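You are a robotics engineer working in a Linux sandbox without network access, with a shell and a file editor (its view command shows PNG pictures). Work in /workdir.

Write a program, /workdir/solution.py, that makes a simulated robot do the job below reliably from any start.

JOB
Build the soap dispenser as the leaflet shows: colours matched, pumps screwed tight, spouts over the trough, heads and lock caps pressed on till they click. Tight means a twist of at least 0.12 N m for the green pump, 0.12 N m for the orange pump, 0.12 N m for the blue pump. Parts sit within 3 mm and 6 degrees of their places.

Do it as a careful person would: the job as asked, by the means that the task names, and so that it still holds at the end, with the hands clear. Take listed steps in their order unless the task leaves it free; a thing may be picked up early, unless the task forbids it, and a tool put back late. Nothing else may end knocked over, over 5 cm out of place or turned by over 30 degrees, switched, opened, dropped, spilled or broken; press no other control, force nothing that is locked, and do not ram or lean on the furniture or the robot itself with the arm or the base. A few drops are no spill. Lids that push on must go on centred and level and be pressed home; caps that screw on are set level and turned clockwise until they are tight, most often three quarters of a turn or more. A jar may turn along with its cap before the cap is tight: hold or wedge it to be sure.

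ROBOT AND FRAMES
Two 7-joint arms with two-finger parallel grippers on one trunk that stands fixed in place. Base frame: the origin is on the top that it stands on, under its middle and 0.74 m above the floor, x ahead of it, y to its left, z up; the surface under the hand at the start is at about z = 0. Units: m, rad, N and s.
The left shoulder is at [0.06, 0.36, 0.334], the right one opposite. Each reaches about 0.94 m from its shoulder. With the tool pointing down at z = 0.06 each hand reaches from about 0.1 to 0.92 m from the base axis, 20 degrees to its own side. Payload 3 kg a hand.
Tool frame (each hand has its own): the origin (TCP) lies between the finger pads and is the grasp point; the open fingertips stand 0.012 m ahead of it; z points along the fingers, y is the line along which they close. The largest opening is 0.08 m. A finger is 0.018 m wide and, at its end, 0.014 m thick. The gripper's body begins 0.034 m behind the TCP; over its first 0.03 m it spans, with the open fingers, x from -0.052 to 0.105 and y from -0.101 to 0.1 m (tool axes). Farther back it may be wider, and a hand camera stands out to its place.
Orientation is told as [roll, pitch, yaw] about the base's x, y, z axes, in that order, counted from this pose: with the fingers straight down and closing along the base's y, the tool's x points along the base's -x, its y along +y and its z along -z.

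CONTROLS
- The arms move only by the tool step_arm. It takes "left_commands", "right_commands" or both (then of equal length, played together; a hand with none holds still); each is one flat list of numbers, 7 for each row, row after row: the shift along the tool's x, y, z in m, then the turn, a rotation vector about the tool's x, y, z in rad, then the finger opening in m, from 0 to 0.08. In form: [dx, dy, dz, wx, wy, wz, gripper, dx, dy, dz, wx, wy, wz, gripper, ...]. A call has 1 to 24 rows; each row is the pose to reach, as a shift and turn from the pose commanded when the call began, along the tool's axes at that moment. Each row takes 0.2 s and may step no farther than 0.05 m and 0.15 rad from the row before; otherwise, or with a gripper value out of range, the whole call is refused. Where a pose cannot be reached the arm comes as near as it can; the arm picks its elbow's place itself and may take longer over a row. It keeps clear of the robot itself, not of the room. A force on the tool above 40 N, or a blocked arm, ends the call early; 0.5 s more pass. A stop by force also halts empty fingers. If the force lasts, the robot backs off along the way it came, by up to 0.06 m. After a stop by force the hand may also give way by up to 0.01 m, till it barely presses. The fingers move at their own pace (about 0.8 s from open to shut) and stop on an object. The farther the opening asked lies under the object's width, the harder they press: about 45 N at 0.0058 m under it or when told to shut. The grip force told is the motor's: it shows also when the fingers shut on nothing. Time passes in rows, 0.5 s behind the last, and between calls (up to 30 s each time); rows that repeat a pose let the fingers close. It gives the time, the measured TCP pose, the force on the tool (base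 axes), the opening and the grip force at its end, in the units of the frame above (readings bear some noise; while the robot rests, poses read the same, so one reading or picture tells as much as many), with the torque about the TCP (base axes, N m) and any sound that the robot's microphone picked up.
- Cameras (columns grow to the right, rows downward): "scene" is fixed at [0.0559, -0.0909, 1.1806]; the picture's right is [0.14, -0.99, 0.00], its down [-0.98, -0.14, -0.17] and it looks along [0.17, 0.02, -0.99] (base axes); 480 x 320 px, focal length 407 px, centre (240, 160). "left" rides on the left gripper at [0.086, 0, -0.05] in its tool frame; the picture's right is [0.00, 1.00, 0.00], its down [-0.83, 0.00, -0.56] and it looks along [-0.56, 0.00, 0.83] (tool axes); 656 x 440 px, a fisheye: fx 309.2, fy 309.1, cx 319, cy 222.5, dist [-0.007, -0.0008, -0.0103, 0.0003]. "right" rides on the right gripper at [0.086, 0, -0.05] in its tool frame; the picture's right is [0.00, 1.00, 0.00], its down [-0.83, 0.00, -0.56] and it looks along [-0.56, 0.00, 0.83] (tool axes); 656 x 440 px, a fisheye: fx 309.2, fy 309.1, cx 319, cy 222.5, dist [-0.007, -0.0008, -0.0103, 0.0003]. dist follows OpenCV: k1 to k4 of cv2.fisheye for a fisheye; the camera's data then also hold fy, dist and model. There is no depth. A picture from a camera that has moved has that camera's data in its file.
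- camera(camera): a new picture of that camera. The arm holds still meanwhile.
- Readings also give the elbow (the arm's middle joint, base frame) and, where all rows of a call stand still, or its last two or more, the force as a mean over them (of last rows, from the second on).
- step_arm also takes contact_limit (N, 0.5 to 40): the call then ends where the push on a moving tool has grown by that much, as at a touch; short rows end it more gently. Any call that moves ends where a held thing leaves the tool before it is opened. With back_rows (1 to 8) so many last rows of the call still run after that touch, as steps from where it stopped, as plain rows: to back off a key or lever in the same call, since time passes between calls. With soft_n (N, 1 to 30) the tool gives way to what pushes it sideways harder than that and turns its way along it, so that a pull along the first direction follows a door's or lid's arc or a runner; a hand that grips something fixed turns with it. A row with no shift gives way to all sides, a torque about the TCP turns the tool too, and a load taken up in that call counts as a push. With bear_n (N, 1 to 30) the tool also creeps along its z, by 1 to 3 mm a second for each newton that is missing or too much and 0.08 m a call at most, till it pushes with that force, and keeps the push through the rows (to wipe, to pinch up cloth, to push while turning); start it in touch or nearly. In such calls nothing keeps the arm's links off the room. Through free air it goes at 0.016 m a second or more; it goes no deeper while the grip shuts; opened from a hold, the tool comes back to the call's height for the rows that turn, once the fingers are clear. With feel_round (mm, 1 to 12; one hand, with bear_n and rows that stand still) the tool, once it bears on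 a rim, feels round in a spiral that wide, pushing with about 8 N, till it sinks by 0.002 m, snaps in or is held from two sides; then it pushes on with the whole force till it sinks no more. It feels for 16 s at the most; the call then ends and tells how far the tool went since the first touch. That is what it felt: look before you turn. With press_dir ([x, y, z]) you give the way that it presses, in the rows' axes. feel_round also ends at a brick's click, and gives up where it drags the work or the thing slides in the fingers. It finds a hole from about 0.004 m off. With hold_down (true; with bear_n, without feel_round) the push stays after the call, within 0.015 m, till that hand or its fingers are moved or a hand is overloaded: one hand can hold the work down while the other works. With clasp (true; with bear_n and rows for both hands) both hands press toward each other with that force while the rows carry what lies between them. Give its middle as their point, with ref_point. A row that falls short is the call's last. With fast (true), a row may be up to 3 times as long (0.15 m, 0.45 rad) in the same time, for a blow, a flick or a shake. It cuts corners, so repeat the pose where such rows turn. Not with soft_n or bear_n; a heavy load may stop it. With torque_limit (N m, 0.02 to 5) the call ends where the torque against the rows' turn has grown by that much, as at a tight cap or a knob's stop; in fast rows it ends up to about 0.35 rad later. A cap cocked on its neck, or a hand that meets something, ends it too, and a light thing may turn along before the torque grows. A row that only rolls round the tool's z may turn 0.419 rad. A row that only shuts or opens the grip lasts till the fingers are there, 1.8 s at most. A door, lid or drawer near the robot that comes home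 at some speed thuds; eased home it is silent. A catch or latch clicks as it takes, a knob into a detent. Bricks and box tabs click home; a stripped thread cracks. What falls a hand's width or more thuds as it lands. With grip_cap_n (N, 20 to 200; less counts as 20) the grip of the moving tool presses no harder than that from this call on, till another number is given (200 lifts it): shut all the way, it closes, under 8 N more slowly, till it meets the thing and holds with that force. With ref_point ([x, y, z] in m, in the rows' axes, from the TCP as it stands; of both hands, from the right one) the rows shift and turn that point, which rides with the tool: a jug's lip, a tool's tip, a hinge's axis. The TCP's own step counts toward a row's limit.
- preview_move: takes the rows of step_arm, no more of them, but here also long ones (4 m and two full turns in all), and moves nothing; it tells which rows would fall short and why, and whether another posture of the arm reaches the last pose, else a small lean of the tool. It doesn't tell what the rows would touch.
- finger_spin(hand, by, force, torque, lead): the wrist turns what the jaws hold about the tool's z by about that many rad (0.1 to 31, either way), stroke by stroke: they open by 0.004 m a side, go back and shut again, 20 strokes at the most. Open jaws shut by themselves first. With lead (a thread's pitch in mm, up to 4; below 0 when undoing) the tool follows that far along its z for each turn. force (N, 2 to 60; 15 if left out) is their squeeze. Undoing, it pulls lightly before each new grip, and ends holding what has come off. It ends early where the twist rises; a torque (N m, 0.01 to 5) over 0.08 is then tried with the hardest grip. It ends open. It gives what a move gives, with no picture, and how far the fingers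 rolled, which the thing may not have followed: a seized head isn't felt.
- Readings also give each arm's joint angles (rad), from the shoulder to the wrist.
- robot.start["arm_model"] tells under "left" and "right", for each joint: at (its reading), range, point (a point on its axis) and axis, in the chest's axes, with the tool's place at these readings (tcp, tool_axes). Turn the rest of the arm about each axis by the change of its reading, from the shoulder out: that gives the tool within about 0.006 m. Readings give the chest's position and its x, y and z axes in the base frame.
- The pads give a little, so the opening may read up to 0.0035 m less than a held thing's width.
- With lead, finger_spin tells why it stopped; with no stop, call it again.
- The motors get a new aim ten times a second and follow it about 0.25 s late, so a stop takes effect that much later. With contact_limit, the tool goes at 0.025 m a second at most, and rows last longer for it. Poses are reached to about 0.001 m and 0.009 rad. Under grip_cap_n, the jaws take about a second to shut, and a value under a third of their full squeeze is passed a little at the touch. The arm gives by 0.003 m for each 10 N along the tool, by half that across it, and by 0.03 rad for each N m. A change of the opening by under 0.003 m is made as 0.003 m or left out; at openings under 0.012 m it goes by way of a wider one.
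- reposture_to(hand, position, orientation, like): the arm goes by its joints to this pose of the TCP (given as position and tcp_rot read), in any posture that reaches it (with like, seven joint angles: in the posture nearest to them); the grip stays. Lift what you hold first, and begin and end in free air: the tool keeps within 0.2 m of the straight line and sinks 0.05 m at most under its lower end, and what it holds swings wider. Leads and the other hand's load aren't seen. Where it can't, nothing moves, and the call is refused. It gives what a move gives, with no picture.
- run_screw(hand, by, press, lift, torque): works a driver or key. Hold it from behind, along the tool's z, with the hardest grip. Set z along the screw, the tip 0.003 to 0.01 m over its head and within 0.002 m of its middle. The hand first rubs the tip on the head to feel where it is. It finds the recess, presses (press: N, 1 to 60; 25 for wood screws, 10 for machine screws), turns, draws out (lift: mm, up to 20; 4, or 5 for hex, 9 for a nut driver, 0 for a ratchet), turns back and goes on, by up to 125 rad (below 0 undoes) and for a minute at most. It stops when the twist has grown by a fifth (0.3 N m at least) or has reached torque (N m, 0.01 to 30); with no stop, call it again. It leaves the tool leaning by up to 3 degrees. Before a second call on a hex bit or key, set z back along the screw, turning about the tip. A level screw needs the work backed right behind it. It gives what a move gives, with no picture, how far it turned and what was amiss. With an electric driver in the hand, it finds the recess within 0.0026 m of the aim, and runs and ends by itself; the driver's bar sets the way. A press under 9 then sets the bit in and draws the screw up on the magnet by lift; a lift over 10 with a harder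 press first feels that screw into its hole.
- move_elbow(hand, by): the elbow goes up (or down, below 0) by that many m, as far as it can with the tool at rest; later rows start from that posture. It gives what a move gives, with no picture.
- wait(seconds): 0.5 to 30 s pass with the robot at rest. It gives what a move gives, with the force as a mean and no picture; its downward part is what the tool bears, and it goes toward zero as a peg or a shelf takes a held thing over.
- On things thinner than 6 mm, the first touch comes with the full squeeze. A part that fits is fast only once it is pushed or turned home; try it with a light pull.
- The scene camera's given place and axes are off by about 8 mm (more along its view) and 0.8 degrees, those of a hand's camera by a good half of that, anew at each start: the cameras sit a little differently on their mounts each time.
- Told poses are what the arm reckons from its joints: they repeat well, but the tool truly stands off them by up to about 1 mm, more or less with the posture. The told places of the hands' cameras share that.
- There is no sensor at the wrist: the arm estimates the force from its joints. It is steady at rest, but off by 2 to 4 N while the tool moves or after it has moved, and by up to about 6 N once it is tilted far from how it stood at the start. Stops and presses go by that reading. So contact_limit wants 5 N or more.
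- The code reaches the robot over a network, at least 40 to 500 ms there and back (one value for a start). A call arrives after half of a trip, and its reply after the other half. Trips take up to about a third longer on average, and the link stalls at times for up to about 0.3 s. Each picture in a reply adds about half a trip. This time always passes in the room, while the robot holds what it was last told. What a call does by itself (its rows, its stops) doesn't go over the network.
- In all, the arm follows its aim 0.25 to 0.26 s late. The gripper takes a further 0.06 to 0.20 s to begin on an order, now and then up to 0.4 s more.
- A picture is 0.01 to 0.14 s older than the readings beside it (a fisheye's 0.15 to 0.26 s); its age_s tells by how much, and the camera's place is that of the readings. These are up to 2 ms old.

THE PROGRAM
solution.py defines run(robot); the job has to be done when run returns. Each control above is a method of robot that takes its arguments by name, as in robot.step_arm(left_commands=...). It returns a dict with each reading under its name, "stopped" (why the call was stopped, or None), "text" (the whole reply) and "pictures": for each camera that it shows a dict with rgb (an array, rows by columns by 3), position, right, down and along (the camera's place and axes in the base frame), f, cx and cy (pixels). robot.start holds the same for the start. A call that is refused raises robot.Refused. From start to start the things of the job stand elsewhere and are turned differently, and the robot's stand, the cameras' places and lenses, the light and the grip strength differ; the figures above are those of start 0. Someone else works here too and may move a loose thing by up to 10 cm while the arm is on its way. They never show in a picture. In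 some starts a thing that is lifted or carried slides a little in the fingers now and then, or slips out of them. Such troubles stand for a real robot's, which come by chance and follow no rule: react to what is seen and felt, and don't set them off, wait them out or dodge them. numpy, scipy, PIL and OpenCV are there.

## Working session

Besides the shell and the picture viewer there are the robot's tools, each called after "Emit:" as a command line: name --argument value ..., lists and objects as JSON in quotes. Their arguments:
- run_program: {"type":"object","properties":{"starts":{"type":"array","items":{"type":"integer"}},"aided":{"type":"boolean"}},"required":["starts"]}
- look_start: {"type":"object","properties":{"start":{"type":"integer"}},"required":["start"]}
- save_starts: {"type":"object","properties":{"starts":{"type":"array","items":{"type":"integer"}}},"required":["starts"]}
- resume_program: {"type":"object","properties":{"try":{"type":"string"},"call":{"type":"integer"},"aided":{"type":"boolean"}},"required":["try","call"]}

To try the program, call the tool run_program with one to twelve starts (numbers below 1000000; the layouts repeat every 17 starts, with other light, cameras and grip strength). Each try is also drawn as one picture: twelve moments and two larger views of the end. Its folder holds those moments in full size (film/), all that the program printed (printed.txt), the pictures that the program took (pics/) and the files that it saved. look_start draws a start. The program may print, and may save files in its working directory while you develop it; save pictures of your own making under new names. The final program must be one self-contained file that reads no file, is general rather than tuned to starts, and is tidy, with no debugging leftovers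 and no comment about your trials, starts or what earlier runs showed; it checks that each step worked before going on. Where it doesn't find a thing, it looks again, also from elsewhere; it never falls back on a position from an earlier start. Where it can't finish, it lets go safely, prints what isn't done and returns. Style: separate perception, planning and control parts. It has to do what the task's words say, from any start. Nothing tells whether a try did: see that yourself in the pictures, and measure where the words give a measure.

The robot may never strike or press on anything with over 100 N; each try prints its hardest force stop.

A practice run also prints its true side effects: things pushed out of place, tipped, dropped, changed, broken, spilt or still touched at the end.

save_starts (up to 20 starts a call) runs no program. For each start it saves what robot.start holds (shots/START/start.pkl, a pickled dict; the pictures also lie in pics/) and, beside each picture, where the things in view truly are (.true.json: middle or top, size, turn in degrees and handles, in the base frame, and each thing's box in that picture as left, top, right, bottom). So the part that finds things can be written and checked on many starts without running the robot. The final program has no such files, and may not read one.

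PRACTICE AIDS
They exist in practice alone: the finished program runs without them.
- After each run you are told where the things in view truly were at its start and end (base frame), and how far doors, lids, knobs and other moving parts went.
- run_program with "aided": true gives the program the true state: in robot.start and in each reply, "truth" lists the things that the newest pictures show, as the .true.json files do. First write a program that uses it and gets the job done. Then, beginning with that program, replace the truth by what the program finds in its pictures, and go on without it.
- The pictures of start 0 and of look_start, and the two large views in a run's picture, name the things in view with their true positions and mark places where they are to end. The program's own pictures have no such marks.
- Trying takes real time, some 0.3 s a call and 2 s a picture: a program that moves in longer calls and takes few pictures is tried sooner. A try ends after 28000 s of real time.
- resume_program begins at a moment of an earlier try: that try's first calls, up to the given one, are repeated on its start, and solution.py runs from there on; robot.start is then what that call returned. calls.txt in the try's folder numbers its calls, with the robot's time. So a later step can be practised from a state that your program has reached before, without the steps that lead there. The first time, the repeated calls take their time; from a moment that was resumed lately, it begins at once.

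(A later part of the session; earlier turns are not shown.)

```bash
cd /workdir; cat src/e_view.py src/f_find.py
```

```text
# ======================================================================================
# Perception: pictures and the fit of shapes to their edges
# ======================================================================================

# Logarithms of red and of blue over green, counted from those of the table top.
TINTS = {"table": (0, 0), "green": (-0.22, -0.35), "orange": (0.52, -0.66), "blue": (-0.34, 0.4),
         "wood": (0.26, -0.16), "grey": (0.11, 0.09)}
CLASSES = [*TINTS, "glare"]


def likeness(tints, name):
    """From 0 to 1: how much nearer the tints lie to the named one than to any other."""
    away = {key: np.hypot(tints[..., 0] - red, tints[..., 1] - blue) for key, (red, blue) in TINTS.items()}
    own = away.pop(name)
    other = np.min(list(away.values()), 0)
    return np.clip(0.5 + (other - own) / (other + own), 0, 1)


@dataclass
class Camera:
    """What is learnt about a hand camera: its pose in the tool's frame and the tint in which it shows the table."""
    mount: np.ndarray
    table_tint: np.ndarray


class View:
    """One picture of a hand camera, with the state of the robot and the boxes round its load at that moment."""

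    def __init__(self, picture, tool, opening, camera, balls, load=None):
        self.size = np.array(picture["rgb"].shape[1::-1])
        self.focal = np.array([picture["f"], picture.get("fy", picture["f"])])
        self.centre = np.array([picture["cx"], picture["cy"]])
        self.distortion = picture["dist"]
        self.tool, self.camera, self.balls = tool, camera, balls
        self.hand = Boxes.joined([fingers(opening).grown(1.5 * MM), PALM[:1]])
        self.loaded_hand = Boxes.joined([self.hand, load.grown(MM)]) if load else self.hand
        rgb = picture["rgb"].astype(np.float32) + 4
        self.image = cv2.GaussianBlur(16 * np.sqrt(rgb), (0, 0), 0.6)
        logs = np.log(cv2.GaussianBlur(rgb, (0, 0), 0.8))
        self.raw_tint = logs[..., ::2] - logs[..., 1:2]
        usual = cv2.medianBlur(cv2.cvtColor(picture["rgb"], cv2.COLOR_RGB2GRAY), 71)
        usual = np.log(np.maximum(usual, np.percentile(usual, 75), dtype=np.float32) + 4)
        self.glare = np.clip((logs[..., 1] - usual - 0.15) / 0.15, 0, 1)

    @property
    def pose(self):
        return self.tool @ self.camera.mount

    def likeness(self, pixels, name):
        """From 0 to 1: how well the pixels agree with a colour. Glare washes out any colour."""
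        return np.maximum(likeness(sample(self.raw_tint, pixels) - self.camera.table_tint, name), 0.6 * sample(self.glare, pixels))

    def pixels(self, rays):
        """Where directions in the camera's frame lie in the fisheye picture."""
        radius = np.hypot(rays[..., 0], rays[..., 1]) + 1e-12
        angle = np.arctan2(radius, rays[..., 2])
        bent = angle * np.polyval([*self.distortion[::-1], 1], np.minimum(angle, 1.3) ** 2)
        return rays[..., :2] * (bent / radius)[..., None] * self.focal + self.centre

    def project(self, points):
        return self.pixels(apply(inverse(self.pose), points))

    def within(self, pixels, border=4):
        return ((np.linalg.norm(pixels - self.centre, axis=-1) < 1.03 * self.focal[0] - border)
                & np.all((pixels > border) & (pixels < self.size - 1 - border), -1))

    def hidden(self, points, scenery=(), of_load=False):
        """Which points lie behind the robot or behind one of the things."""
        eye = self.pose[:3, 3]
        rays, depth = unit(points - eye), np.linalg.norm(points - eye, axis=1)
        near, far, _ = (self.hand if of_load else self.loaded_hand).at(self.tool).depths(eye, rays)
        hidden = np.any((near < far) & (near > 0) & (near < depth), 0)
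        centres, radii = self.balls[:, :3] - eye, self.balls[:, 3]
        along = rays @ centres.T
        hidden |= np.any((along > radii) & (along < depth[:, None]) & (np.sum(centres ** 2, 1) - along ** 2 < radii ** 2), 1)
        for thing in scenery:
            near, far, _ = thing.kind.shape.outline.at(thing.pose).depths(eye, rays)
            crossing = np.flatnonzero((near[0] < np.minimum(far[0], depth)) & ~hidden)
            if len(crossing):
                local = inverse(thing.pose)
                first = thing.kind.shape.cast(apply(local, eye), rays[crossing] @ local[:3, :3].T)[0]
                hidden[crossing] = first < depth[crossing] - 1.5 * MM
        return hidden

    def clear(self):
        """Mask of the pixels that show the room and not the robot or the rim of the lens."""
        pixels = 4.0 * np.stack(np.meshgrid(*map(np.arange, self.size // 4)), -1) + 1.5
        bent = (pixels - self.centre) / self.focal
        angle = np.linalg.norm(bent, axis=-1, keepdims=True)
        rays = np.concatenate([unit(bent) * np.sin(angle), np.cos(angle)], -1)
        clear = self.within(pixels) & ~self.hidden(apply(self.pose, 3 * rays.reshape(-1, 3))).reshape(pixels.shape[:2])
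        return cv2.resize(ndimage.binary_erosion(clear).astype(np.float32), tuple(self.size))

    def classes(self):
        """Each clear pixel's share in each of the tints, from 0 to 255."""
        tints = self.raw_tint - self.camera.table_tint
        shares = {name: likeness(tints, name) for name in TINTS}
        shares["glare"] = shares["table"] * self.glare
        shares["table"] -= shares["glare"]
        shares = np.stack([shares[name] for name in CLASSES], -1)
        return (255 * self.clear[..., None] * shares / shares.sum(-1, keepdims=True)).astype(np.uint8)


def sample(image, pixels):
    flat = pixels.reshape(-1, 2).astype(np.float32)
    rows = np.resize(flat, (len(flat) // 1024 + 1, 1024, 2))
    values = cv2.remap(image, rows, None, cv2.INTER_LINEAR).reshape((-1,) + image.shape[2:])
    return values[:len(flat)].reshape(pixels.shape[:-1] + image.shape[2:])


class EdgeScan:
    """The picture's contrast across each visible edge point of a thing, over a range of pixels to both sides."""

    STEP = 0.5
    FAINT = 1.5

    def __init__(self, thing, place, view, scenery, reach):
        self.view = view
        shape, pixel = thing.kind.shape, 1 / view.focal[0]
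        to_camera = inverse(view.pose) @ place
        eye = inverse(to_camera)[:3, 3]
        points, tangents = shape.edges(eye)
        depth, rays = np.linalg.norm(points - eye, axis=1), unit(points - eye)
        across = np.cross(rays, tangents)
        shown = (np.linalg.norm(across, axis=1) > 0.25) & view.within(view.pixels(apply(to_camera, points)))
        across = unit(across)
        depths, upward, coloured = np.swapaxes([shape.cast(eye, rays + side * pixel * across) for side in (1, -1)], 0, 1)
        outline = np.isinf(depths).any(0)
        beyond = np.minimum(depths, 9) - depth
        slant = 2 * MM + 0.012 * np.sqrt(depth)
        shown &= (beyond.min(0) > -slant) & (np.abs(beyond).min(0) < slant)
        shown &= (upward[0] != upward[1]) | (coloured[0] != coloured[1]) | (np.abs(beyond[0] - beyond[1]) > slant)
        for side in (-1, 1):
            beside = points[shown] + side * 2 * pixel * (across * depth[:, None])[shown]
            shown[shown] = ~view.hidden(apply(place, beside), scenery, thing.in_hand)
        brighter = np.where(upward[0] != upward[1], upward[0] - upward[1], np.sign(beyond[1] - beyond[0]) * upward[0])
        brighter = (brighter * thing.kind.matte * ~outline * coloured.all(0))[shown, None]

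        self.points = apply(place, points[shown])
        self.pull = (across / (depth * pixel)[:, None])[shown] @ place[:3, :3].T
        steps = np.arange(-math.ceil(reach) - 3, math.ceil(reach) + 3.1, self.STEP)
        self.offsets = steps[4:-4]
        rays, across = (vectors[shown] @ to_camera[:3, :3].T for vectors in (rays, across))
        lines = rays[:, None] + pixel * steps[:, None] * across[:, None]
        along = pixel * np.cross(across, rays)[:, None]
        profile = np.mean([sample(view.image, view.pixels(lines + shift * along)) for shift in (-1.5, 0, 1.5)], 0)
        slope = profile[:, 5:-3] - profile[:, 3:-5]
        self.contrast = np.where(brighter != 0, np.maximum(0, slope.sum(2) * brighter / math.sqrt(3)),
                                 np.linalg.norm(slope, axis=2))
        self.trust = np.ones_like(self.contrast)
        if thing.colour:
            alike = view.likeness(view.pixels(lines), thing.colour)
            for seen, wanted in zip((alike[:, 8:], alike[:, :-8]), coloured[:, shown, None]):
                self.trust *= np.where(wanted, 0.05 + 0.95 * seen, 1 - 0.8 * seen)

    def jacobian(self, pivot):
        """Pixels that each edge point moves across its edge for a small shift and turn in the pivot's frame."""
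        points, pull = apply(inverse(pivot), self.points), self.pull @ pivot[:3, :3]
        return np.c_[pull, np.cross(points, pull)]

    def score(self, moves, blur):
        """Contrast under the edges for each column of moves."""
        soft = self.trust * np.sqrt(np.maximum(self.contrast - self.FAINT, 0))
        soft = ndimage.gaussian_filter1d(soft, blur / self.STEP, axis=1)
        index = np.clip(np.round((moves - self.offsets[0]) / self.STEP).astype(int), 0, len(self.offsets) - 1)
        return np.take_along_axis(soft, index, 1).sum(0)

    def peaks(self, expected, window):
        """Offset of the likeliest edge near the expected one at each point, and its weight."""
        before, here, after = self.contrast[:, :-2], self.contrast[:, 1:-1], self.contrast[:, 2:]
        nearness = np.exp(-0.5 * ((self.offsets[1:-1] - expected[:, None]) / window) ** 2)
        merit = (here >= after) & (here > before) & (here > self.FAINT)
        merit = merit * np.minimum(here, 15 + 0.2 * here) * nearness * self.trust[:, 1:-1]
        best, each = merit.argmax(1), np.arange(len(merit))
        a, b, c = before[each, best], here[each, best], after[each, best]
        offset = self.offsets[1 + best] + 0.5 * self.STEP * (a - c) / np.minimum(a - 2 * b + c, -1e-6)
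        return offset, np.minimum(b / 8, 1) * self.trust[each, 1 + best] * (merit[each, best] > 0)


@dataclass
class Fit:
    pose: np.ndarray
    support: float   # share of the visible edge points that lie on an edge of the pictures
    count: int       # number of visible edge points


def spread(x=0.0, y=0.0, z=0.0, roll=0.0, pitch=0.0, yaw=0.0):
    """How far a pose may be off, in millimetres and degrees."""
    return np.r_[MM * np.array([x, y, z]), np.radians([roll, pitch, yaw])]


def settle(scans, jacobian, move, drift, window):
    """Robust least squares for the move (in units of its spread) that lays the edges on those of the pictures."""
    cuts = np.cumsum([len(scan.points) for scan in scans])[:-1]
    found = [scan.peaks(expected, window) for scan, expected in zip(scans, np.split(jacobian @ move, cuts))]
    offsets, strength = (np.concatenate(column) for column in zip(*found))
    for _ in range(6):
        weights = strength / (1 + ((offsets - jacobian @ move) / (0.15 + 0.25 * window)) ** 2)
        weighted = jacobian.T * weights
        move = np.linalg.solve(weighted @ jacobian + np.eye(len(move)), weighted @ offsets - drift)
    return move, (strength > 0.15) & (np.abs(offsets - jacobian @ move) < 0.9)


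def search(scans, jacobians, reach):
    """The move (in units of its spread) with the most contrast under the edges: at random, then axis by axis."""
    def best_of(moves, blur):
        scores = sum(scan.score(jacobian @ moves, max(0.7, blur)) for scan, jacobian in zip(scans, jacobians))
        return moves[:, np.argmax(scores - 0.15 * np.sum(moves ** 2, 0))]

    trials = np.c_[np.zeros(6), np.random.default_rng(0).normal(size=(6, 1200))]
    move = best_of(trials, reach / 15)
    move = best_of(move[:, None] + 0.3 * trials, reach / 40)
    for axis in (0, 1, 2, 3, 4, 5) * 2:
        moves = np.tile(move[:, None], 122)
        moves[axis, 1:] = np.linspace(-3, 3, 121)
        move = best_of(moves, 0.7)
    return move


def fit(thing, guess, views, play, scenery=(), pivot=None):
    """Pose of a thing near the guess that best explains the views. The play is told in the pivot's frame."""
    pivot = guess if pivot is None else pivot
    drift, place = np.zeros(6), guess
    for stage, window in enumerate((2.0, 1.6, 1.1)):
        scans = [EdgeScan(thing, place, view, scenery, 4) for view in views]
        jacobians = [scan.jacobian(pivot) * play for scan in scans]
        jacobian, move = np.vstack(jacobians), np.zeros(6)
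        if len(jacobian) < 12:
            return Fit(guess, 0.0, 0)
        reach = min(60, 2.8 * np.linalg.norm(jacobian, axis=1).max())
        if stage == 0 and reach > 4:
            scans = [EdgeScan(thing, place, view, scenery, reach) for view in views]
            move = search(scans, jacobians, reach)
        move, agreed = settle(scans, jacobian, move, drift, window)
        drift += move
        place = pivot @ pose(*np.split(drift * play, 2)) @ inverse(pivot) @ guess
    return Fit(place, float(agreed.mean()), len(agreed))


def calibrate(thing, guess, views, scenery):
    """The true mount of the views' camera, found together with the pose of a thing that they all show."""
    camera = views[0].camera
    play = np.r_[spread(6, 6, 1.5, 0.3, 0.3, 2), spread(5, 5, 10, 0.7, 0.7, 0.7)]
    told, drift, place = camera.mount, np.zeros(12), guess
    alone = [fit(thing, guess, [view], spread(6, 6, 7, 0.7, 0.7, 1.5), scenery) for view in views]
    for stage, window in enumerate((3.0, 2.2, 1.6, 1.1, 1.1)):
        scans = [EdgeScan(thing, place, view, scenery, 30 if stage == 0 else 5) for view in views]
        jacobians = [np.c_[scan.jacobian(guess), -scan.jacobian(scan.view.pose)] * play for scan in scans]
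        jacobian, move = np.vstack(jacobians), np.zeros(12)
        if stage == 0:
            steps = [inverse(guess) @ found.pose for found in alone]
            seen = np.concatenate([scan.jacobian(guess) @ np.r_[step[:3, 3], turn_of(step)] for scan, step in zip(scans, steps)])
            for _ in range(8):
                weighted = jacobian.T / (1 + (seen - jacobian @ move) ** 2)
                move = np.linalg.solve(weighted @ jacobian + np.eye(12), weighted @ seen)
        move, agreed = settle(scans, jacobian, move, drift, window)
        drift += move
        steps = np.split(drift * play, 4)
        place = guess @ pose(*steps[:2])
        camera.mount = told @ pose(*steps[2:])
    mount, camera.mount = camera.mount, told
    return Fit(place, float(agreed.mean()), len(agreed)), mount
# ======================================================================================
# Perception: finding things on the table
# ======================================================================================

SURE = 0.45     # support from which a fit is believed


def table_tint(views):
    """The commonest tint that the views show on the table in front of the robot."""
    points = np.stack(np.meshgrid(np.arange(0.1, 0.6, 0.004), np.arange(-0.45, 0.45, 0.004), [0.0]), -1).reshape(-1, 3)
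    tints = np.vstack([sample(view.raw_tint, pixels)[sample(view.clear, pixels) > 0.99]
                       for view in views for pixels in [view.project(points)]])
    tint = np.median(tints, 0)
    for radius in (0.1, 0.06, 0.04, 0.03, 0.03):
        tint = tints[np.linalg.norm(tints - tint, axis=1) < radius].mean(0)
    return tint


def top_heights(kind, place, cells):
    """Height of a thing's top over each of the table's points; minus infinity beside the thing."""
    eye, local = np.r_[place[:2, 3], 50], inverse(place)
    rays = unit(np.c_[cells.reshape(-1, 2), np.zeros(cells.size // 2)] - eye)
    depths = kind.shape.cast(apply(local, eye), rays @ local[:3, :3].T)[0]
    return (eye[2] + depths * rays[:, 2]).reshape(cells.shape[:-1])


class Survey:
    """What several views show of a part of the table, laid on level planes and seen from above."""

    CELL = 2.5 * MM

    def __init__(self, views, low=(-0.15, -0.95), high=(0.85, 1.05)):
        self.views = views
        self.classes = [view.classes() for view in views]
        self.cells = np.stack(np.meshgrid(*(np.arange(a, b, self.CELL) for a, b in zip(low, high)), indexing="ij"), -1)
        self.layers = {}
        self.known = []
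        self.seated = []

    def erase(self, boxes, tints):
        """Takes out of the views what is explained by boxes with these tints."""
        corners = boxes.grown(2 * MM).corners()
        for view, classes in zip(self.views, self.classes):
            mask = np.zeros(classes.shape[:2], np.uint8)
            for box in corners:
                if view.within(view.project(box), -60).any():
                    seams = view.project(np.linspace(box[:, None], box, 3).reshape(-1, 3))
                    cv2.fillConvexPoly(mask, cv2.convexHull(seams.round().astype(np.int32)), 1)
            mask = cv2.dilate(mask, np.ones((3, 3))) > 0
            classes[mask] *= ~np.isin(CLASSES, tints)
        self.layers.clear()

    def know(self, things):
        for thing in things:
            self.erase(thing.hull, [thing.tint, "grey", "glare"] + ["wood"] * (thing.tint == "orange"))
            self.known.append(thing)

    def layer(self, height):
        """For each tint, the share of the views that show it at each point of the plane. Near views count more."""
        height = round(height / (3 * MM)) * 3 * MM
        if height not in self.layers:
            points = np.dstack([self.cells, np.full(self.cells.shape[:2], height)]).astype(np.float32)
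            shown = 0
            for view, classes in zip(self.views, self.classes):
                rays = apply(inverse(view.pose).astype(np.float32), points)
                pixels, weight = view.pixels(rays).astype(np.float32), np.sum(rays ** 2, -1, keepdims=True) ** -1.5
                shown += weight / 255 * cv2.remap(classes, pixels, None, cv2.INTER_LINEAR)
            self.layers[height] = dict(zip(CLASSES, np.moveaxis(shown / (shown.sum(-1, keepdims=True) + 0.3), -1, 0)))
        return self.layers[height]

    def table(self):
        """Where the table ends: its least and its greatest x and y."""
        shown = self.layer(0)["table"] > 0.6
        xs, ys = self.cells[:, 0, 0], self.cells[0, :, 1]
        ends = []
        for places, shares, low in ((xs, shown[:, abs(ys) < 0.5].mean(1), 0), (ys, shown[(xs > 0.1) & (xs < 0.7)].mean(0), -0.4)):
            bare = places[shares < 0.08]
            ends.append((bare[bare < low].max(initial=places[0]), bare[bare > 0.45].min(initial=places[-1])))
        return np.transpose(ends)

    def matches(self, thing, rest, count=2, yaws=None):
        """The poses at which the footprint of the thing, resting so, best matches its tint; each with its score."""
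        kind = thing.kind
        low, high = kind.shape.outline.at(rest).bounds()
        reach = math.hypot(*np.maximum(-low[0], high[0])[:2])
        half = math.ceil(reach / self.CELL) + 6
        steps = self.CELL * np.arange(-3 * half, 3 * half + 1) / 3
        tops = top_heights(kind, rest, np.stack(np.meshgrid(steps, steps, indexing="ij"), -1))
        level = kind.level * MM + rest[2, 3]
        inside = (tops > -MM) & (tops < level + 65 * MM)
        away = ndimage.distance_transform_edt(~inside) * self.CELL / 3
        around = (away > 2 * MM) & (away < 11 * MM) & np.isinf(tops)
        template = cv2.blur(9 * (inside / inside.sum() - around / around.sum()), (3, 3))

        layer = self.layer(level)
        evidence = np.maximum(layer[thing.tint] + 0.7 * layer["glare"] - layer["table"], 0)
        if yaws is None:
            period = 2 * math.pi / kind.turns
            yaws = [0] if kind.turns == ROUND else np.arange(0, period, max(3 * MM / reach, 0.03))
        best, best_yaw = np.full(evidence.shape, -1.0, np.float32), np.zeros(evidence.shape)
        for yaw in yaws:
            turn = cv2.getRotationMatrix2D((3 * half, 3 * half), math.degrees(yaw), 1)
            scores = cv2.filter2D(evidence, -1, cv2.warpAffine(template, turn, template.shape)[::3, ::3],
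                                  borderType=cv2.BORDER_CONSTANT)
            best_yaw[scores > best] = yaw
            best = np.maximum(best, scores)
        peaks = np.argwhere((best == ndimage.maximum_filter(best, 9)) & (best > 0.08))
        peaks = sorted(map(tuple, peaks), key=lambda peak: -best[peak])[:count]
        return [(float(best[peak]), planar(*self.cells[peak], 0, best_yaw[peak]) @ rest) for peak in peaks]

    def shows(self, thing, place):
        """The share of the thing's tint along its middle line, were it at the place."""
        low, high = thing.kind.shape.outline.bounds()
        points = apply(place, np.linspace((0.8 * low[0, 0], 0, 0), (0.8 * high[0, 0], 0, 0), 12))
        layer = self.layer(place[2, 3] + thing.kind.level * MM)[thing.tint]
        return ndimage.map_coordinates(layer, ((points[:, :2] - self.cells[0, 0]) / self.CELL).T, order=1).mean()

    def nearest(self, place, count=4):
        """The views that show a place best."""
        point = apply(place, [(0, 0, 0.01)])
        views = [view for view in self.views if view.within(view.project(point))[0] and not view.hidden(point, self.known)[0]]
        return sorted(views, key=lambda view: distance(view.pose, place))[:count] or self.views[:1]

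    def fit(self, thing, place):
        riders = [replace(part, pose=place @ inverse(thing.pose) @ part.pose) for part in self.seated if part.on is thing]
        return fit(thing, place, self.nearest(place), play_of(thing, 3), self.known + riders, upright(place))

    def find(self, thing):
        """The likeliest fit of the thing anywhere in the survey, or None."""
        matches = [match for rest in thing.kind.rests for match in self.matches(thing, rest, 3)]
        belief, best = 0.0, None
        for score, place in sorted(matches, key=lambda match: -match[0]):
            for twin in thing.kind.twins if score > belief else ():
                found = self.fit(thing, upright(place) @ planar(yaw=twin) @ inverse(upright(place)) @ place)
                if score * found.support > belief:
                    belief, best = score * found.support, found
        return best


def upright(place):
    return planar(*place[:3, 3], yaw_of(place))


def play_of(thing, shift):
    """How far a thing that rests somewhere may be off, if its middle may be off by that many millimetres."""
    length = thing.kind.shape.outline.halves.max() / MM
    return spread(shift, shift, 0.5, 0, 0, 0 if thing.kind.turns == ROUND else math.degrees(shift / length) + 0.2)


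def survey_of(world, views):
    """A survey of the table without the robot and the leaflet."""
    survey = Survey(views, world.table[0] + 0.01, world.table[1] - 0.01)
    survey.erase(ROBOT_FEET, ["grey", "glare"])
    survey.seated = [part for part in world.parts if part.seated]
    if world.leaflet.pose is not None:
        survey.erase(world.leaflet.hull, CLASSES[1:])
        survey.known.append(world.leaflet)
    return survey


def find_leaflet(world, views):
    """The leaflet leans at the back of the table and faces the robot."""
    matches = survey_of(world, views).matches(world.leaflet, LEAFLET.rests[0], 1, np.radians(np.arange(-160, -20, 2)))
    for _, place in matches:
        return fit(world.leaflet, place, views, spread(10, 6, 1, 1, 0.2, 1.5), [], upright(place)).pose
    return None


def find_again(world, survey, thing):
    """Where a thing is now: at its last known place if the views bear that out, or else where it matches best."""
    if thing.kind is PLATE and world.holder.pose is not None:
        slot = max((world.holder.pose @ slot for slot in HOLDER_SLOTS), key=lambda slot: survey.shows(thing, slot))
        if survey.shows(thing, slot) > 0.3:
            return Fit(slot, 1.0, 0)
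    if thing.kind is HOLDER and thing.pose is None:
        def plates_in(strip):
            return sum(survey.shows(plate, strip @ slot) for plate in world.of_kind(PLATE) for slot in HOLDER_SLOTS)

        strips = [place for _, place in survey.matches(thing, np.eye(4))]
        return survey.fit(thing, max(strips, key=plates_in)) if strips else None
    options = [] if thing.pose is None else [survey.fit(thing, thing.pose)]
    if not options or options[0].support < SURE:
        options.append(survey.find(thing))
    return max(filter(None, options), key=lambda found: found.support, default=None)


def carrier_of(world, part):
    """The fixture on which a part that is not yet seated rests, if any."""
    carrier = {PLATE: world.holder, PUMP: world.rack, HEAD: world.board, BAR: world.cradle}.get(part.kind)
    if carrier and carrier.pose is not None and part.pose[2, 3] > 4 * MM:
        return carrier if carrier.kind.shape.outline.at(carrier.pose).gaps_to_points(part.pose[None, :3, 3]).min() < 5 * MM else None
    return None


def locate(world, views):
    """Finds all that is not seated, big things first. Returns the things about which the views leave doubt."""
    survey, doubtful = survey_of(world, views), []
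    for kind in (STAND, BAR, BOTTLE, PUMP, TROUGH, RACK, HOLDER, BOARD, PLATE, HEAD, CAP):
        for thing in world.of_kind(kind):
            if thing.seated or thing.in_hand:
                continue
            found = find_again(world, survey, thing)
            if found is None or found.support < SURE:
                doubtful.append(thing)
            if found:
                world.move(thing, found.pose)
                survey.know([thing] + survey.seated * (kind is STAND))
    bar = world.part(BAR)
    if bar.loose and bar.pose[2, 3] > 6 * MM:
        world.cradle.pose = planar(*bar.pose[:2, 3], 0, yaw_of(bar.pose))
    for part in world.parts:
        if part.loose:
            part.on = carrier_of(world, part)
    return doubtful


# ======================================================================================
# Perception: close looks while at work
# ======================================================================================

def confirm(world, thing, views, shift):
    """Corrects the pose of a thing that may be off by some millimetres. Tells whether the views show it there."""
    found = fit(thing, thing.pose, views, play_of(thing, shift), world.besides(thing), upright(thing.pose))
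    if found.support > SURE:
        world.move(thing, found.pose)
    return found.support > SURE


def sighted(world, thing, views):
    """Like confirm, for a thing that was last seen from afar."""
    return confirm(world, thing, views, 3) and confirm(world, thing, views, 1) or confirm(world, thing, views, 7)


def fit_in_hand(world, part, held, view):
    """The part's pose in the tool's frame: about where it was, unless the view clearly shows that it has slid."""
    pivot = upright(view.tool @ planar(yaw=math.pi / 2)) @ planar(yaw=math.pi / 2)
    steady, slid = (fit(part, view.tool @ held, [view], play, world.things, pivot)
                    for play in (spread(1, 0.4, 0.5, 0.5, 1, 1), spread(4, 0.4, 4, 0.5, 6, 1)))
    found = slid if slid.support > steady.support + 0.1 else steady
    return Fit(inverse(view.tool) @ found.pose, found.support, found.count)
```

```bash
cd /workdir; cat src/g_plan.py
```

```text
# ======================================================================================
# Planning: free space, postures, paths and transfers
# ======================================================================================

# Balls that cover the arm: link, centre in the link's frame, radius (mm).
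BALLS = np.array([
    (0, 0, 0, 25, 88), (0, 0, 0, 70, 88), (0, 0, 0, 140, 74), (1, 0, 0, -130, 65), (1, 0, -30, -60, 65),
    (1, 0, -70, 0, 64), (1, 0, 0, 0, 64), (2, 0, 0, 70, 64), (2, 0, -60, 35, 62), (2, 0, -120, 0, 62),
    (2, 0, -180, 0, 62), (3, 0, 0, -90, 60), (3, 40, 25, -45, 58), (3, 83, 55, 0, 58), (4, 0, 0, 0, 58),
    (4, 0, 0, 55, 58), (4, -40, 45, 25, 58), (4, -83, 95, 0, 60), (5, 0, 0, -230, 60), (5, 0, 40, -180, 50),
    (5, 0, 75, -130, 38), (5, 0, 85, -75, 40), (5, 0, 80, 0, 54), (5, 0, 30, 0, 54), (6, 0, 0, 0, 54),
    (6, 45, 0, 0, 50), (6, 88, 35, 0, 50), (6, 88, -12, 0, 50), (7, 0, 0, 70, 48)])
BALL_LINKS, BALL_CENTRES, BALL_RADII = BALLS[:, 0], MM * BALLS[:, 1:4], MM * BALLS[:, 4]
TRUNK_BALLS, MOVING_BALLS, WRIST_BALLS, ARM_BALLS = slice(0, 10), slice(5, None), slice(20, None), slice(0, 21)

# The plates of the arms, and the foot and the pole of the scene camera.
ROBOT_FITTINGS = Boxes.spanning(
    [((-0.095, 0.08), (side * 0.265, side * 0.455), (0, 0.025)) for side in (-1, 1)]
    + [((-0.045, 0.045), (-0.045, 0.045), (0, 0.06)), ((-0.06, 0.035), (-0.035, 0.035), (0, 0.092)),
       ((-0.1, 0.076), (-0.028, 0.028), (0.09, 0.111)), ((-0.2, 0.022), (-0.028, 0.028), (0.1, 0.3)),
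       ((-0.25, 0), (-0.035, 0.035), (0.3, 1.2))])
ROBOT_FEET = Boxes.joined([ROBOT_FITTINGS, Boxes.spanning([((-0.03, 0.13), (side * 0.285, side * 0.435), (0, 0.4)) for side in (-1, 1)])])

FINGER_GAP = 0.0008     # least room at work: for the fingers,
PALM_GAP = 0.004        # for the rest of the hand,
LINK_GAP = 0.02         # and for the arm
SELF_GAP = 0.011        # between the parts of one arm
OTHER_GAP = 0.03        # between the two arms
TRAVEL_GAP = 0.025      # room wanted round the hand and its load on the way
JOINT_SLACK = 0.05
CLUTTER = 0.11          # height of the things that anybody may have moved
PARK = np.array([0, -0.55, 0, -1.75, 0, 1.2, math.pi / 4])
PEER = np.array([0, -0.4, 0, -1.9, 0, 0.95, math.pi / 4])
DOWNWARD = 0.6          # pitch of the tool at which its camera looks straight down


def ball_centres(frames):
    links = frames[..., BALL_LINKS, :3, :]
    return (links[..., :3] @ BALL_CENTRES[:, :, None])[..., 0] + links[..., 3]


def ball_gap(centres, radii, other_centres, other_radii):
    apart = np.linalg.norm(centres[..., :, None, :] - other_centres[..., None, :, :], axis=-1)
    return (apart - radii[:, None] - other_radii).min((-1, -2))


def arm_balls(postures):
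    """Centres and radii of the balls that cover both arms."""
    return np.vstack([np.c_[ball_centres(ARMS[hand].frames(postures[hand])), BALL_RADII] for hand in HANDS])


def walls(ahead, left):
    return Boxes.spanning([((ahead, 2), (-2, 2), (0, 2)), ((-2, 2), (left, 2), (0, 2))])


def blanket(height, beyond=-2):
    """A layer that stands for whatever may be on the table."""
    return Boxes.spanning([((beyond, 2), (-2, 2), (-1, height))])


class Space:
    """The free space of one arm among the given things, above the given height and beside the other arm."""

    def __init__(self, world, hand, things, above=0.0, other_posture=PARK):
        self.arm = ARMS[hand]
        self.posture = world.postures[hand]
        frames = ARMS[OTHER[hand]].frames(other_posture)
        self.other_centres = ball_centres(frames)
        room = [blanket(above), ROBOT_FITTINGS, world.room, hand_boxes(WIDEST).at(frames[-1]).grown(0.01)]
        self.obstacles = Boxes.joined(room + [thing.hull for thing in things])

    def gap(self, boxes, tools, enough=TRAVEL_GAP):
        """Room round boxes that ride with the tool, at each of the tool's poses."""
        return boxes.at(np.asarray(tools)).gaps_to(self.obstacles, enough).min(-1)

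    def lets_work(self, tools, opening):
        return self.gap(PALM, tools, 0.01).min() > PALM_GAP and self.gap(fingers(opening), tools, 0.003).min() > FINGER_GAP

    def arm_gap(self, frames, boxes):
        """Room to spare round the links, and between the parts of the robot."""
        centres = ball_centres(frames)
        moving, radii = centres[..., MOVING_BALLS, :], BALL_RADII[MOVING_BALLS]
        low, high = self.obstacles.bounds()
        cloud, margin = moving.reshape(-1, len(radii), 3), radii[:, None] + LINK_GAP + 0.03
        within = (low[:, None] < cloud.max(0) + margin) & (high[:, None] > cloud.min(0) - margin)
        near = self.obstacles[within.all(2).any(1)]
        to_room = (near.gaps_to_points(moving).min(-1, initial=1) - radii).min(-1) - LINK_GAP
        hand = boxes.at(frames[..., -1, :, :])
        to_hand = (hand.gaps_to_points(centres[..., ARM_BALLS, :]).min(-1) - BALL_RADII[ARM_BALLS]).min(-1) - SELF_GAP
        to_trunk = ball_gap(centres[..., WRIST_BALLS, :], BALL_RADII[WRIST_BALLS], centres[..., TRUNK_BALLS, :], BALL_RADII[TRUNK_BALLS])
        other_radii = BALL_RADII + np.where(BALL_LINKS > 0, OTHER_GAP, SELF_GAP)
        to_other = np.minimum((hand.gaps_to_points(self.other_centres).min(-1) - other_radii).min(-1),
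                              ball_gap(moving, radii, self.other_centres, other_radii))
        return np.minimum.reduce([to_room, to_hand, to_trunk - SELF_GAP, to_other])

    def strain(self, postures):
        """How awkward the postures are: near a joint's limit, stretched out or twisted."""
        slack = np.maximum(self.arm.slack(postures), 0.01)
        stretch = np.maximum(postures[..., 3] + 1.5, 0)
        return 0.04 / slack + 1.2 * stretch ** 2 + 0.08 * postures[..., 2] ** 2 + 0.08 * postures[..., 4] ** 2

    def course(self, tools, boxes=PALM, postures=None):
        """The easiest way for the arm to carry the tool through the poses: its cost and its posture at each."""
        tools = densely(tools)
        postures = self.arm.postures(tools[0]) if postures is None else postures
        postures = postures[self.arm.slack(postures) > JOINT_SLACK]
        postures = postures[np.argsort(self.strain(postures))]
        tracks = postures[::max(1, len(postures) // 40), None]
        for tool in tools[1:]:
            if len(tracks):
                postures, reached = self.arm.follow(tracks[:, -1], tool)
                good = reached & (self.arm.slack(postures) > JOINT_SLACK) & (postures[:, 3] < -0.55)
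                good &= np.abs(postures - tracks[:, -1]).max(1) < 0.5
                tracks = np.concatenate([tracks, postures[:, None]], 1)[good]
        costs = self.strain(tracks).max(1) + 0.05 * np.abs(tracks[:, -1] - self.posture).max(1)
        best = None
        for first in range(0, len(tracks), 8):
            some = np.argsort(costs)[first:first + 8]
            if best and costs[some[0]] > best[0]:
                break
            gaps = self.arm_gap(self.arm.frames(tracks[some]), boxes).min(1)
            for index, gap in zip(some, gaps):
                cost = costs[index] + 15 * max(0, 0.03 - gap)
                if gap > 0 and (not best or cost < best[0]):
                    best = cost, tracks[index]
        return best

    def path(self, goal, boxes):
        """Postures that lead by straight joint moves from the present one to the goal, or None."""
        ends = self.arm.frames(np.array([self.posture, goal]))
        end_gaps = self.gap(boxes, ends[:, -1])
        end_gaps -= 0.3 * np.abs(end_gaps) + 0.001
        link_gap = min(0, self.arm_gap(ends, boxes).min() - 0.002)

        def free(postures):
            frames = self.arm.frames(postures)
            away = np.linalg.norm(frames[:, None, -1, :3, 3] - ends[:, -1, :3, 3], axis=2)
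            wanted = np.minimum((end_gaps + 0.1 * away).min(1), TRAVEL_GAP - 0.001)
            return (self.gap(boxes, frames[:, -1]) > wanted) & (self.arm_gap(frames, boxes) > link_gap)

        @functools.cache
        def linked(i, j):
            count = 2 + int(np.abs(nodes[i] - nodes[j]).sum() / 0.04)
            postures = np.linspace(nodes[i], nodes[j], count)
            return free(postures[count // 8::max(1, count // 4)]).all() and free(postures).all()

        nodes = np.array([self.posture, goal])
        if linked(0, 1):
            return [goal]
        random = np.random.default_rng(0)
        vias = self.posture + random.uniform(-0.3, 1.3, (300, 1)).clip(0, 1) * (goal - self.posture)
        vias += random.uniform(0, 1, (300, 1)) * (PARK - vias) * (0.3, 1, 0.5, 1, 0.5, 1, 0.1)
        vias += random.uniform(0, 0.4, (300, 1)) * random.normal(size=(300, 7))
        vias = vias[self.arm.slack(vias) > 0.1]
        nodes = np.vstack([nodes, vias[free(vias)]])
        lengths = np.linalg.norm(nodes[:, None] - nodes, axis=2) + 0.3
        for _ in range(400):
            total, before = csgraph.dijkstra(lengths, indices=0, return_predecessors=True)
            if np.isinf(total[1]):
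                break
            route = [1]
            while route[0]:
                route.insert(0, before[route[0]])
            blocked = next((step for step in zip(route, route[1:]) if not linked(*sorted(step))), None)
            if blocked is None:
                return list(nodes[route[1:]])
            lengths[blocked] = lengths[blocked[::-1]] = 0
        return None


def densely(tools, step=0.02, turn=0.2):
    """The poses with more between them, on straight lines."""
    dense = [tools[0]]
    for a, b in zip(tools, tools[1:]):
        count = math.ceil(max(distance(a, b) / step, angle_between(a, b) / turn, 0.01))
        dense += between(a, b, np.arange(1, count + 1) / count)
    return dense


def hand_boxes(opening, part=None, held=None):
    """Boxes round the hand and round the part that it holds, in the tool's frame."""
    return Boxes.joined([PALM, fingers(opening)] + ([part.kind.shape.hull.at(held)] if part else []))


@dataclass
class Visit:
    """How the hand comes to a part's place: the tool's poses from there outward, and the posture at the last."""
    place: np.ndarray
    tools: list
    posture: np.ndarray
    cost: float


@dataclass
class Transfer:
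    """One carry of a part, to its seat or to a free spot of the table."""
    part: Thing
    hand: str
    grip: Grip
    take: Visit
    leave: Visit = None
    seats: bool = False

    @property
    def cost(self):
        return self.grip.cost + self.take.cost + (self.leave.cost if self.leave else 0)


def ways_out(tool, rise, boxes):
    """Ways from a working pose into free air, with their costs: straight up, on along the fingers, over the clutter."""
    clear = raised(tool, rise + 0.006)
    back = -tool[:3, 2]
    steps = ((0.04, 0), (0, 0.04), (0.07, 0), (0.1, 0), (0.14, 0), (0.02, 0))
    for index, (along, up) in enumerate(steps):
        bend = shifted(clear, along * back + (0, 0, up))
        lacking = max(0, CLUTTER + TRAVEL_GAP - boxes.at(bend).bounds()[0][:, 2].min())
        for rest in sorted({lacking, lacking + 0.04, lacking / 2, 0}):
            yield 0.02 * index + 4 * abs(rest - lacking), [tool, clear, bend, raised(bend, rest)]


def visit(space, part, places, held, opening, rise):
    """The best visit to one of the places, for a part that lies at held in the tool's frame."""
    loaded = hand_boxes(opening, part, held)
    outer = Boxes.joined([loaded, fingers(WIDEST)])
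    load = part.kind.shape.hull.at(held)
    working = np.array(places) @ inverse(held)
    palm_gaps, finger_gaps = space.gap(PALM, working, 0.015), space.gap(fingers(opening), working, 0.003)
    crowding = 25 * (0.015 - palm_gaps) + 100 * (0.003 - finger_gaps)
    fitting = np.flatnonzero((palm_gaps > PALM_GAP) & (finger_gaps > FINGER_GAP))
    reached = [(crowding[index] + course[0], index) for index in fitting for course in [space.course([working[index]], loaded)] if course]
    best = None
    for least, index in sorted(reached)[:6]:
        if best and least + 0.15 > best.cost:
            break
        costs, ways = zip(*ways_out(working[index], rise, outer))
        rooms = space.gap(outer, [way[-1] for way in ways])
        costs = costs + 40 * (TRAVEL_GAP - rooms) + crowding[index]
        for cost, room, tools in sorted(zip(costs, rooms, ways), key=lambda option: option[0]):
            if best and cost > best.cost:
                break
            if room > 0.008 and space.lets_work(densely(tools, 0.01), opening):
                course = space.gap(load, densely(tools[1:], 0.01)[1:], 0.003).min() > 0.001 and space.course(tools, loaded)
                if course:
                    if not best or cost + course[0] < best.cost:
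                        best = Visit(places[index], tools, course[1][-1], cost + course[0])
                    break
    return best


def alike(part, place):
    return [place @ turn for turn in part.kind.symmetries]


def spaces_among(world, things):
    return {hand: Space(world, hand, things) for hand in HANDS}


def takes(spaces, part, start, grips):
    """The ways to take the part at start, the plainest grips first."""
    for grip in sorted(grips, key=lambda grip: grip.cost):
        held = inverse(grip.tool)
        if PALM.gaps_to(part.kind.shape.hull.at(held), 0.01).min() > PALM_GAP:
            places = [place @ grip.tool @ planar(y=grip.drag) @ held for place in alike(part, start)]
            for hand, space in spaces.items():
                take = (hand, grip) not in part.failed and visit(space, part, places, held, grip.open, part.kind.lift)
                if take:
                    yield Transfer(part, hand, grip, take)


def seat_visit(space, world, part, grip, held):
    return None if grip.rough else visit(space, part, alike(part, world.goal(part)), held, grip.open, part.kind.entry)


def seating(world, part, start, things):
    """The cheapest way to carry the part from start to its seat in one grip, or None."""
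    spaces, best = spaces_among(world, things), None
    for way in takes(spaces, part, start, [grip for grip in part.kind.grips if not grip.rough]):
        if best and way.grip.cost + 0.2 > best.cost:
            break
        way.leave, way.seats = seat_visit(spaces[way.hand], world, part, way.grip, inverse(way.grip.tool)), True
        if way.leave and (not best or way.cost < best.cost):
            best = way
    return best


def easiest_takes(world, part, things, count):
    ways = itertools.islice(takes(spaces_among(world, things), part, part.pose, part.kind.grips), count)
    return sorted(ways, key=lambda way: way.cost)


def ease(world, part, things):
    return min([way.cost for way in easiest_takes(world, part, things, 2)], default=np.inf)


def at_its_turn(world, part):
    """The other things as they will stand once all parts before this one are seated."""
    earlier = world.parts[:world.parts.index(part)]
    return [replace(other, pose=world.goal(other)) for other in earlier] + world.besides(part, *earlier)


def free_spots(world, part, hand):
    """Places on the table for the part, far from everything else and handy for the hand; the best first."""
    low, high = np.maximum(world.table[0] + 0.15, (0.14, -0.75)), np.minimum(world.table[1] - 0.15, (0.62, 0.75))
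    yaws = np.arange(0, 2 * math.pi / part.kind.turns, math.pi / 4)
    spots = np.array([planar(x, y, 0, yaw) for x in np.arange(low[0], high[0], 0.04)
                      for y in np.arange(low[1], high[1], 0.04) for yaw in yaws])
    column = part.kind.shape.outline.grown(np.array([0, 0, 0.1]))
    others = Boxes.joined([ROBOT_FEET] + [thing.hull for thing in world.besides(part)])
    room = column.at(spots).gaps_to(others, 0.12)[:, 0]
    reach = np.linalg.norm(spots[:, :2, 3] - ARMS[hand].base[:2, 3], axis=1)
    onward = np.linalg.norm(spots[:, :2, 3] - world.stand.pose[:2, 3], axis=1)
    costs = 4 * np.maximum(np.abs(reach - 0.45) - 0.12, 0) + onward - 12 * room
    chosen = []
    for index in np.argsort(costs):
        if room[index] > 0.03 and all(distance(spots[index], spot) + 0.1 * angle_between(spots[index], spot) > 0.07 for spot in chosen):
            chosen.append(spots[index])
            yield spots[index]
            if len(chosen) == 12:
                return


def spot_visit(space, world, part, grip, held, limit):
    """A visit to a free spot from which the part can be seated at its turn for less than the limit, or None."""
    for spot in free_spots(world, part, space.arm.hand):
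        leave = visit(space, part, alike(part, spot), held, grip.open, 0.004)
        onward = leave and leave.cost < 2 and seating(world, part, spot, at_its_turn(world, part))
        if onward and onward.cost < limit:
            return leave
    return None


def relay(world, part, limit=np.inf):
    """A way to bring the part out into the open, or None."""
    for way in easiest_takes(world, part, world.besides(part), 12)[:4] if part.kind is not PUMP else ():
        way.leave = spot_visit(Space(world, way.hand, world.besides(part)), world, part, way.grip, inverse(way.grip.tool), limit)
        if way.leave:
            return way
    return None


def near(thing, other, reach):
    return thing.kind.shape.outline.at(thing.pose).gaps_to(other.kind.shape.outline.at(other.pose), reach)[0] < reach


def next_transfer(world, part):
    """The next carry on the way to seating the part, or None.

    A later part that the growing dispenser would shut in is fetched out first. A part that cannot go to its seat
    in one grip is set down in the open, and if it cannot be taken at all, a neighbour is.
    """
    loose = [other for other in world.parts if other is not part and other.loose]
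    for other in loose:
        if near(other, world.stand, 0.12):
            later = ease(world, other, at_its_turn(world, other))
            way = later > 2 and later > ease(world, other, world.besides(other)) + 1.5 and relay(world, other)
            if way:
                return way
    way = seating(world, part, part.pose, world.besides(part))
    if way and way.cost < way.take.cost + ROUGH:
        return way
    way = relay(world, part, way.cost - way.take.cost - 1 if way else np.inf) or way
    neighbours = sorted((other for other in loose if near(other, part, 0.1)), key=lambda other: distance(other.pose, part.pose))
    return way or next(filter(None, (relay(world, other) for other in neighbours)), None)


def placing(world, part, hand, grip, held, seats):
    """Where a part that is in the hand goes: to its seat if that is wanted and can be done, or else to a free spot."""
    space = Space(world, hand, world.things)
    leave = seats and seat_visit(space, world, part, grip, held)
    return Transfer(part, hand, grip, None, leave or spot_visit(space, world, part, grip, held, np.inf), bool(leave))


@dataclass
class Stance:
    """How a hand works straight down on a seated part: the tool's poses from there upward, and its sweep to each side."""
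    hand: str
    tools: list
    posture: np.ndarray
    sweep: float


def stance(world, part, height, opening, sweeps):
    """The easiest stance with the tool that high over the part's seat, or None."""
    best, boxes = (np.inf, None), hand_boxes(opening)
    for hand, space in spaces_among(world, world.besides(part)).items():
        for sweep, yaw in itertools.product(sweeps, np.radians(np.arange(0, 360, 30))):
            tool = world.goal(part) @ planar(z=height, yaw=yaw) @ TOOL_DOWN
            tools = [tool @ planar(yaw=sweep), tool @ planar(yaw=-sweep), tool @ planar(z=-0.06)]
            course = space.lets_work(densely(tools), opening) and space.course(tools, boxes)
            cost = course and course[0] + 2 * (sweeps[0] - sweep) - 100 * space.gap(fingers(opening), densely(tools), 0.008).min()
            if course and cost < best[0]:
                best = cost, Stance(hand, [tool, tools[-1]], course[1][-1], sweep)
    return best[1]


def sight(point, away, yaw, pitch, mount):
    """The tool's pose at which its camera looks at the point from that far."""
    tool = planar(yaw=yaw) @ pose(turn=(0, pitch, 0)) @ TOOL_DOWN
    return shifted(tool, point - apply(tool @ mount, (0, 0, away)))


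def vantages(world, hands, point, distances, count):
    """Hands and postures that show the point from as many different sides as possible, in a handy order."""
    options = []
    for hand in hands:
        space, boxes, mount = Space(world, hand.name, world.things, CLUTTER + 0.015), hand.boxes, hand.camera.mount
        for yaw, pitch in itertools.product(np.radians(np.arange(-135, 181, 45)), (0, DOWNWARD)):
            for away in distances:
                tool = sight(point, away, yaw, pitch, mount)
                course = space.gap(boxes, [tool])[0] >= TRAVEL_GAP and space.course([tool], boxes)
                if course:
                    options.append((course[0] + 3 * away, hand.name, course[1][-1], tool @ mount))
                    break
    chosen = []
    while options and len(chosen) < count:
        novelty = [min([angle_between(eye, other[3]) + 4 * distance(eye, other[3]) for other in chosen], default=0) - cost
                   for cost, _, _, eye in options]
        chosen.append(options.pop(np.argmax(novelty)))
    return [(hand, posture) for _, hand, posture, _ in sorted(chosen, key=lambda option: (option[1], option[2][6]))]
```

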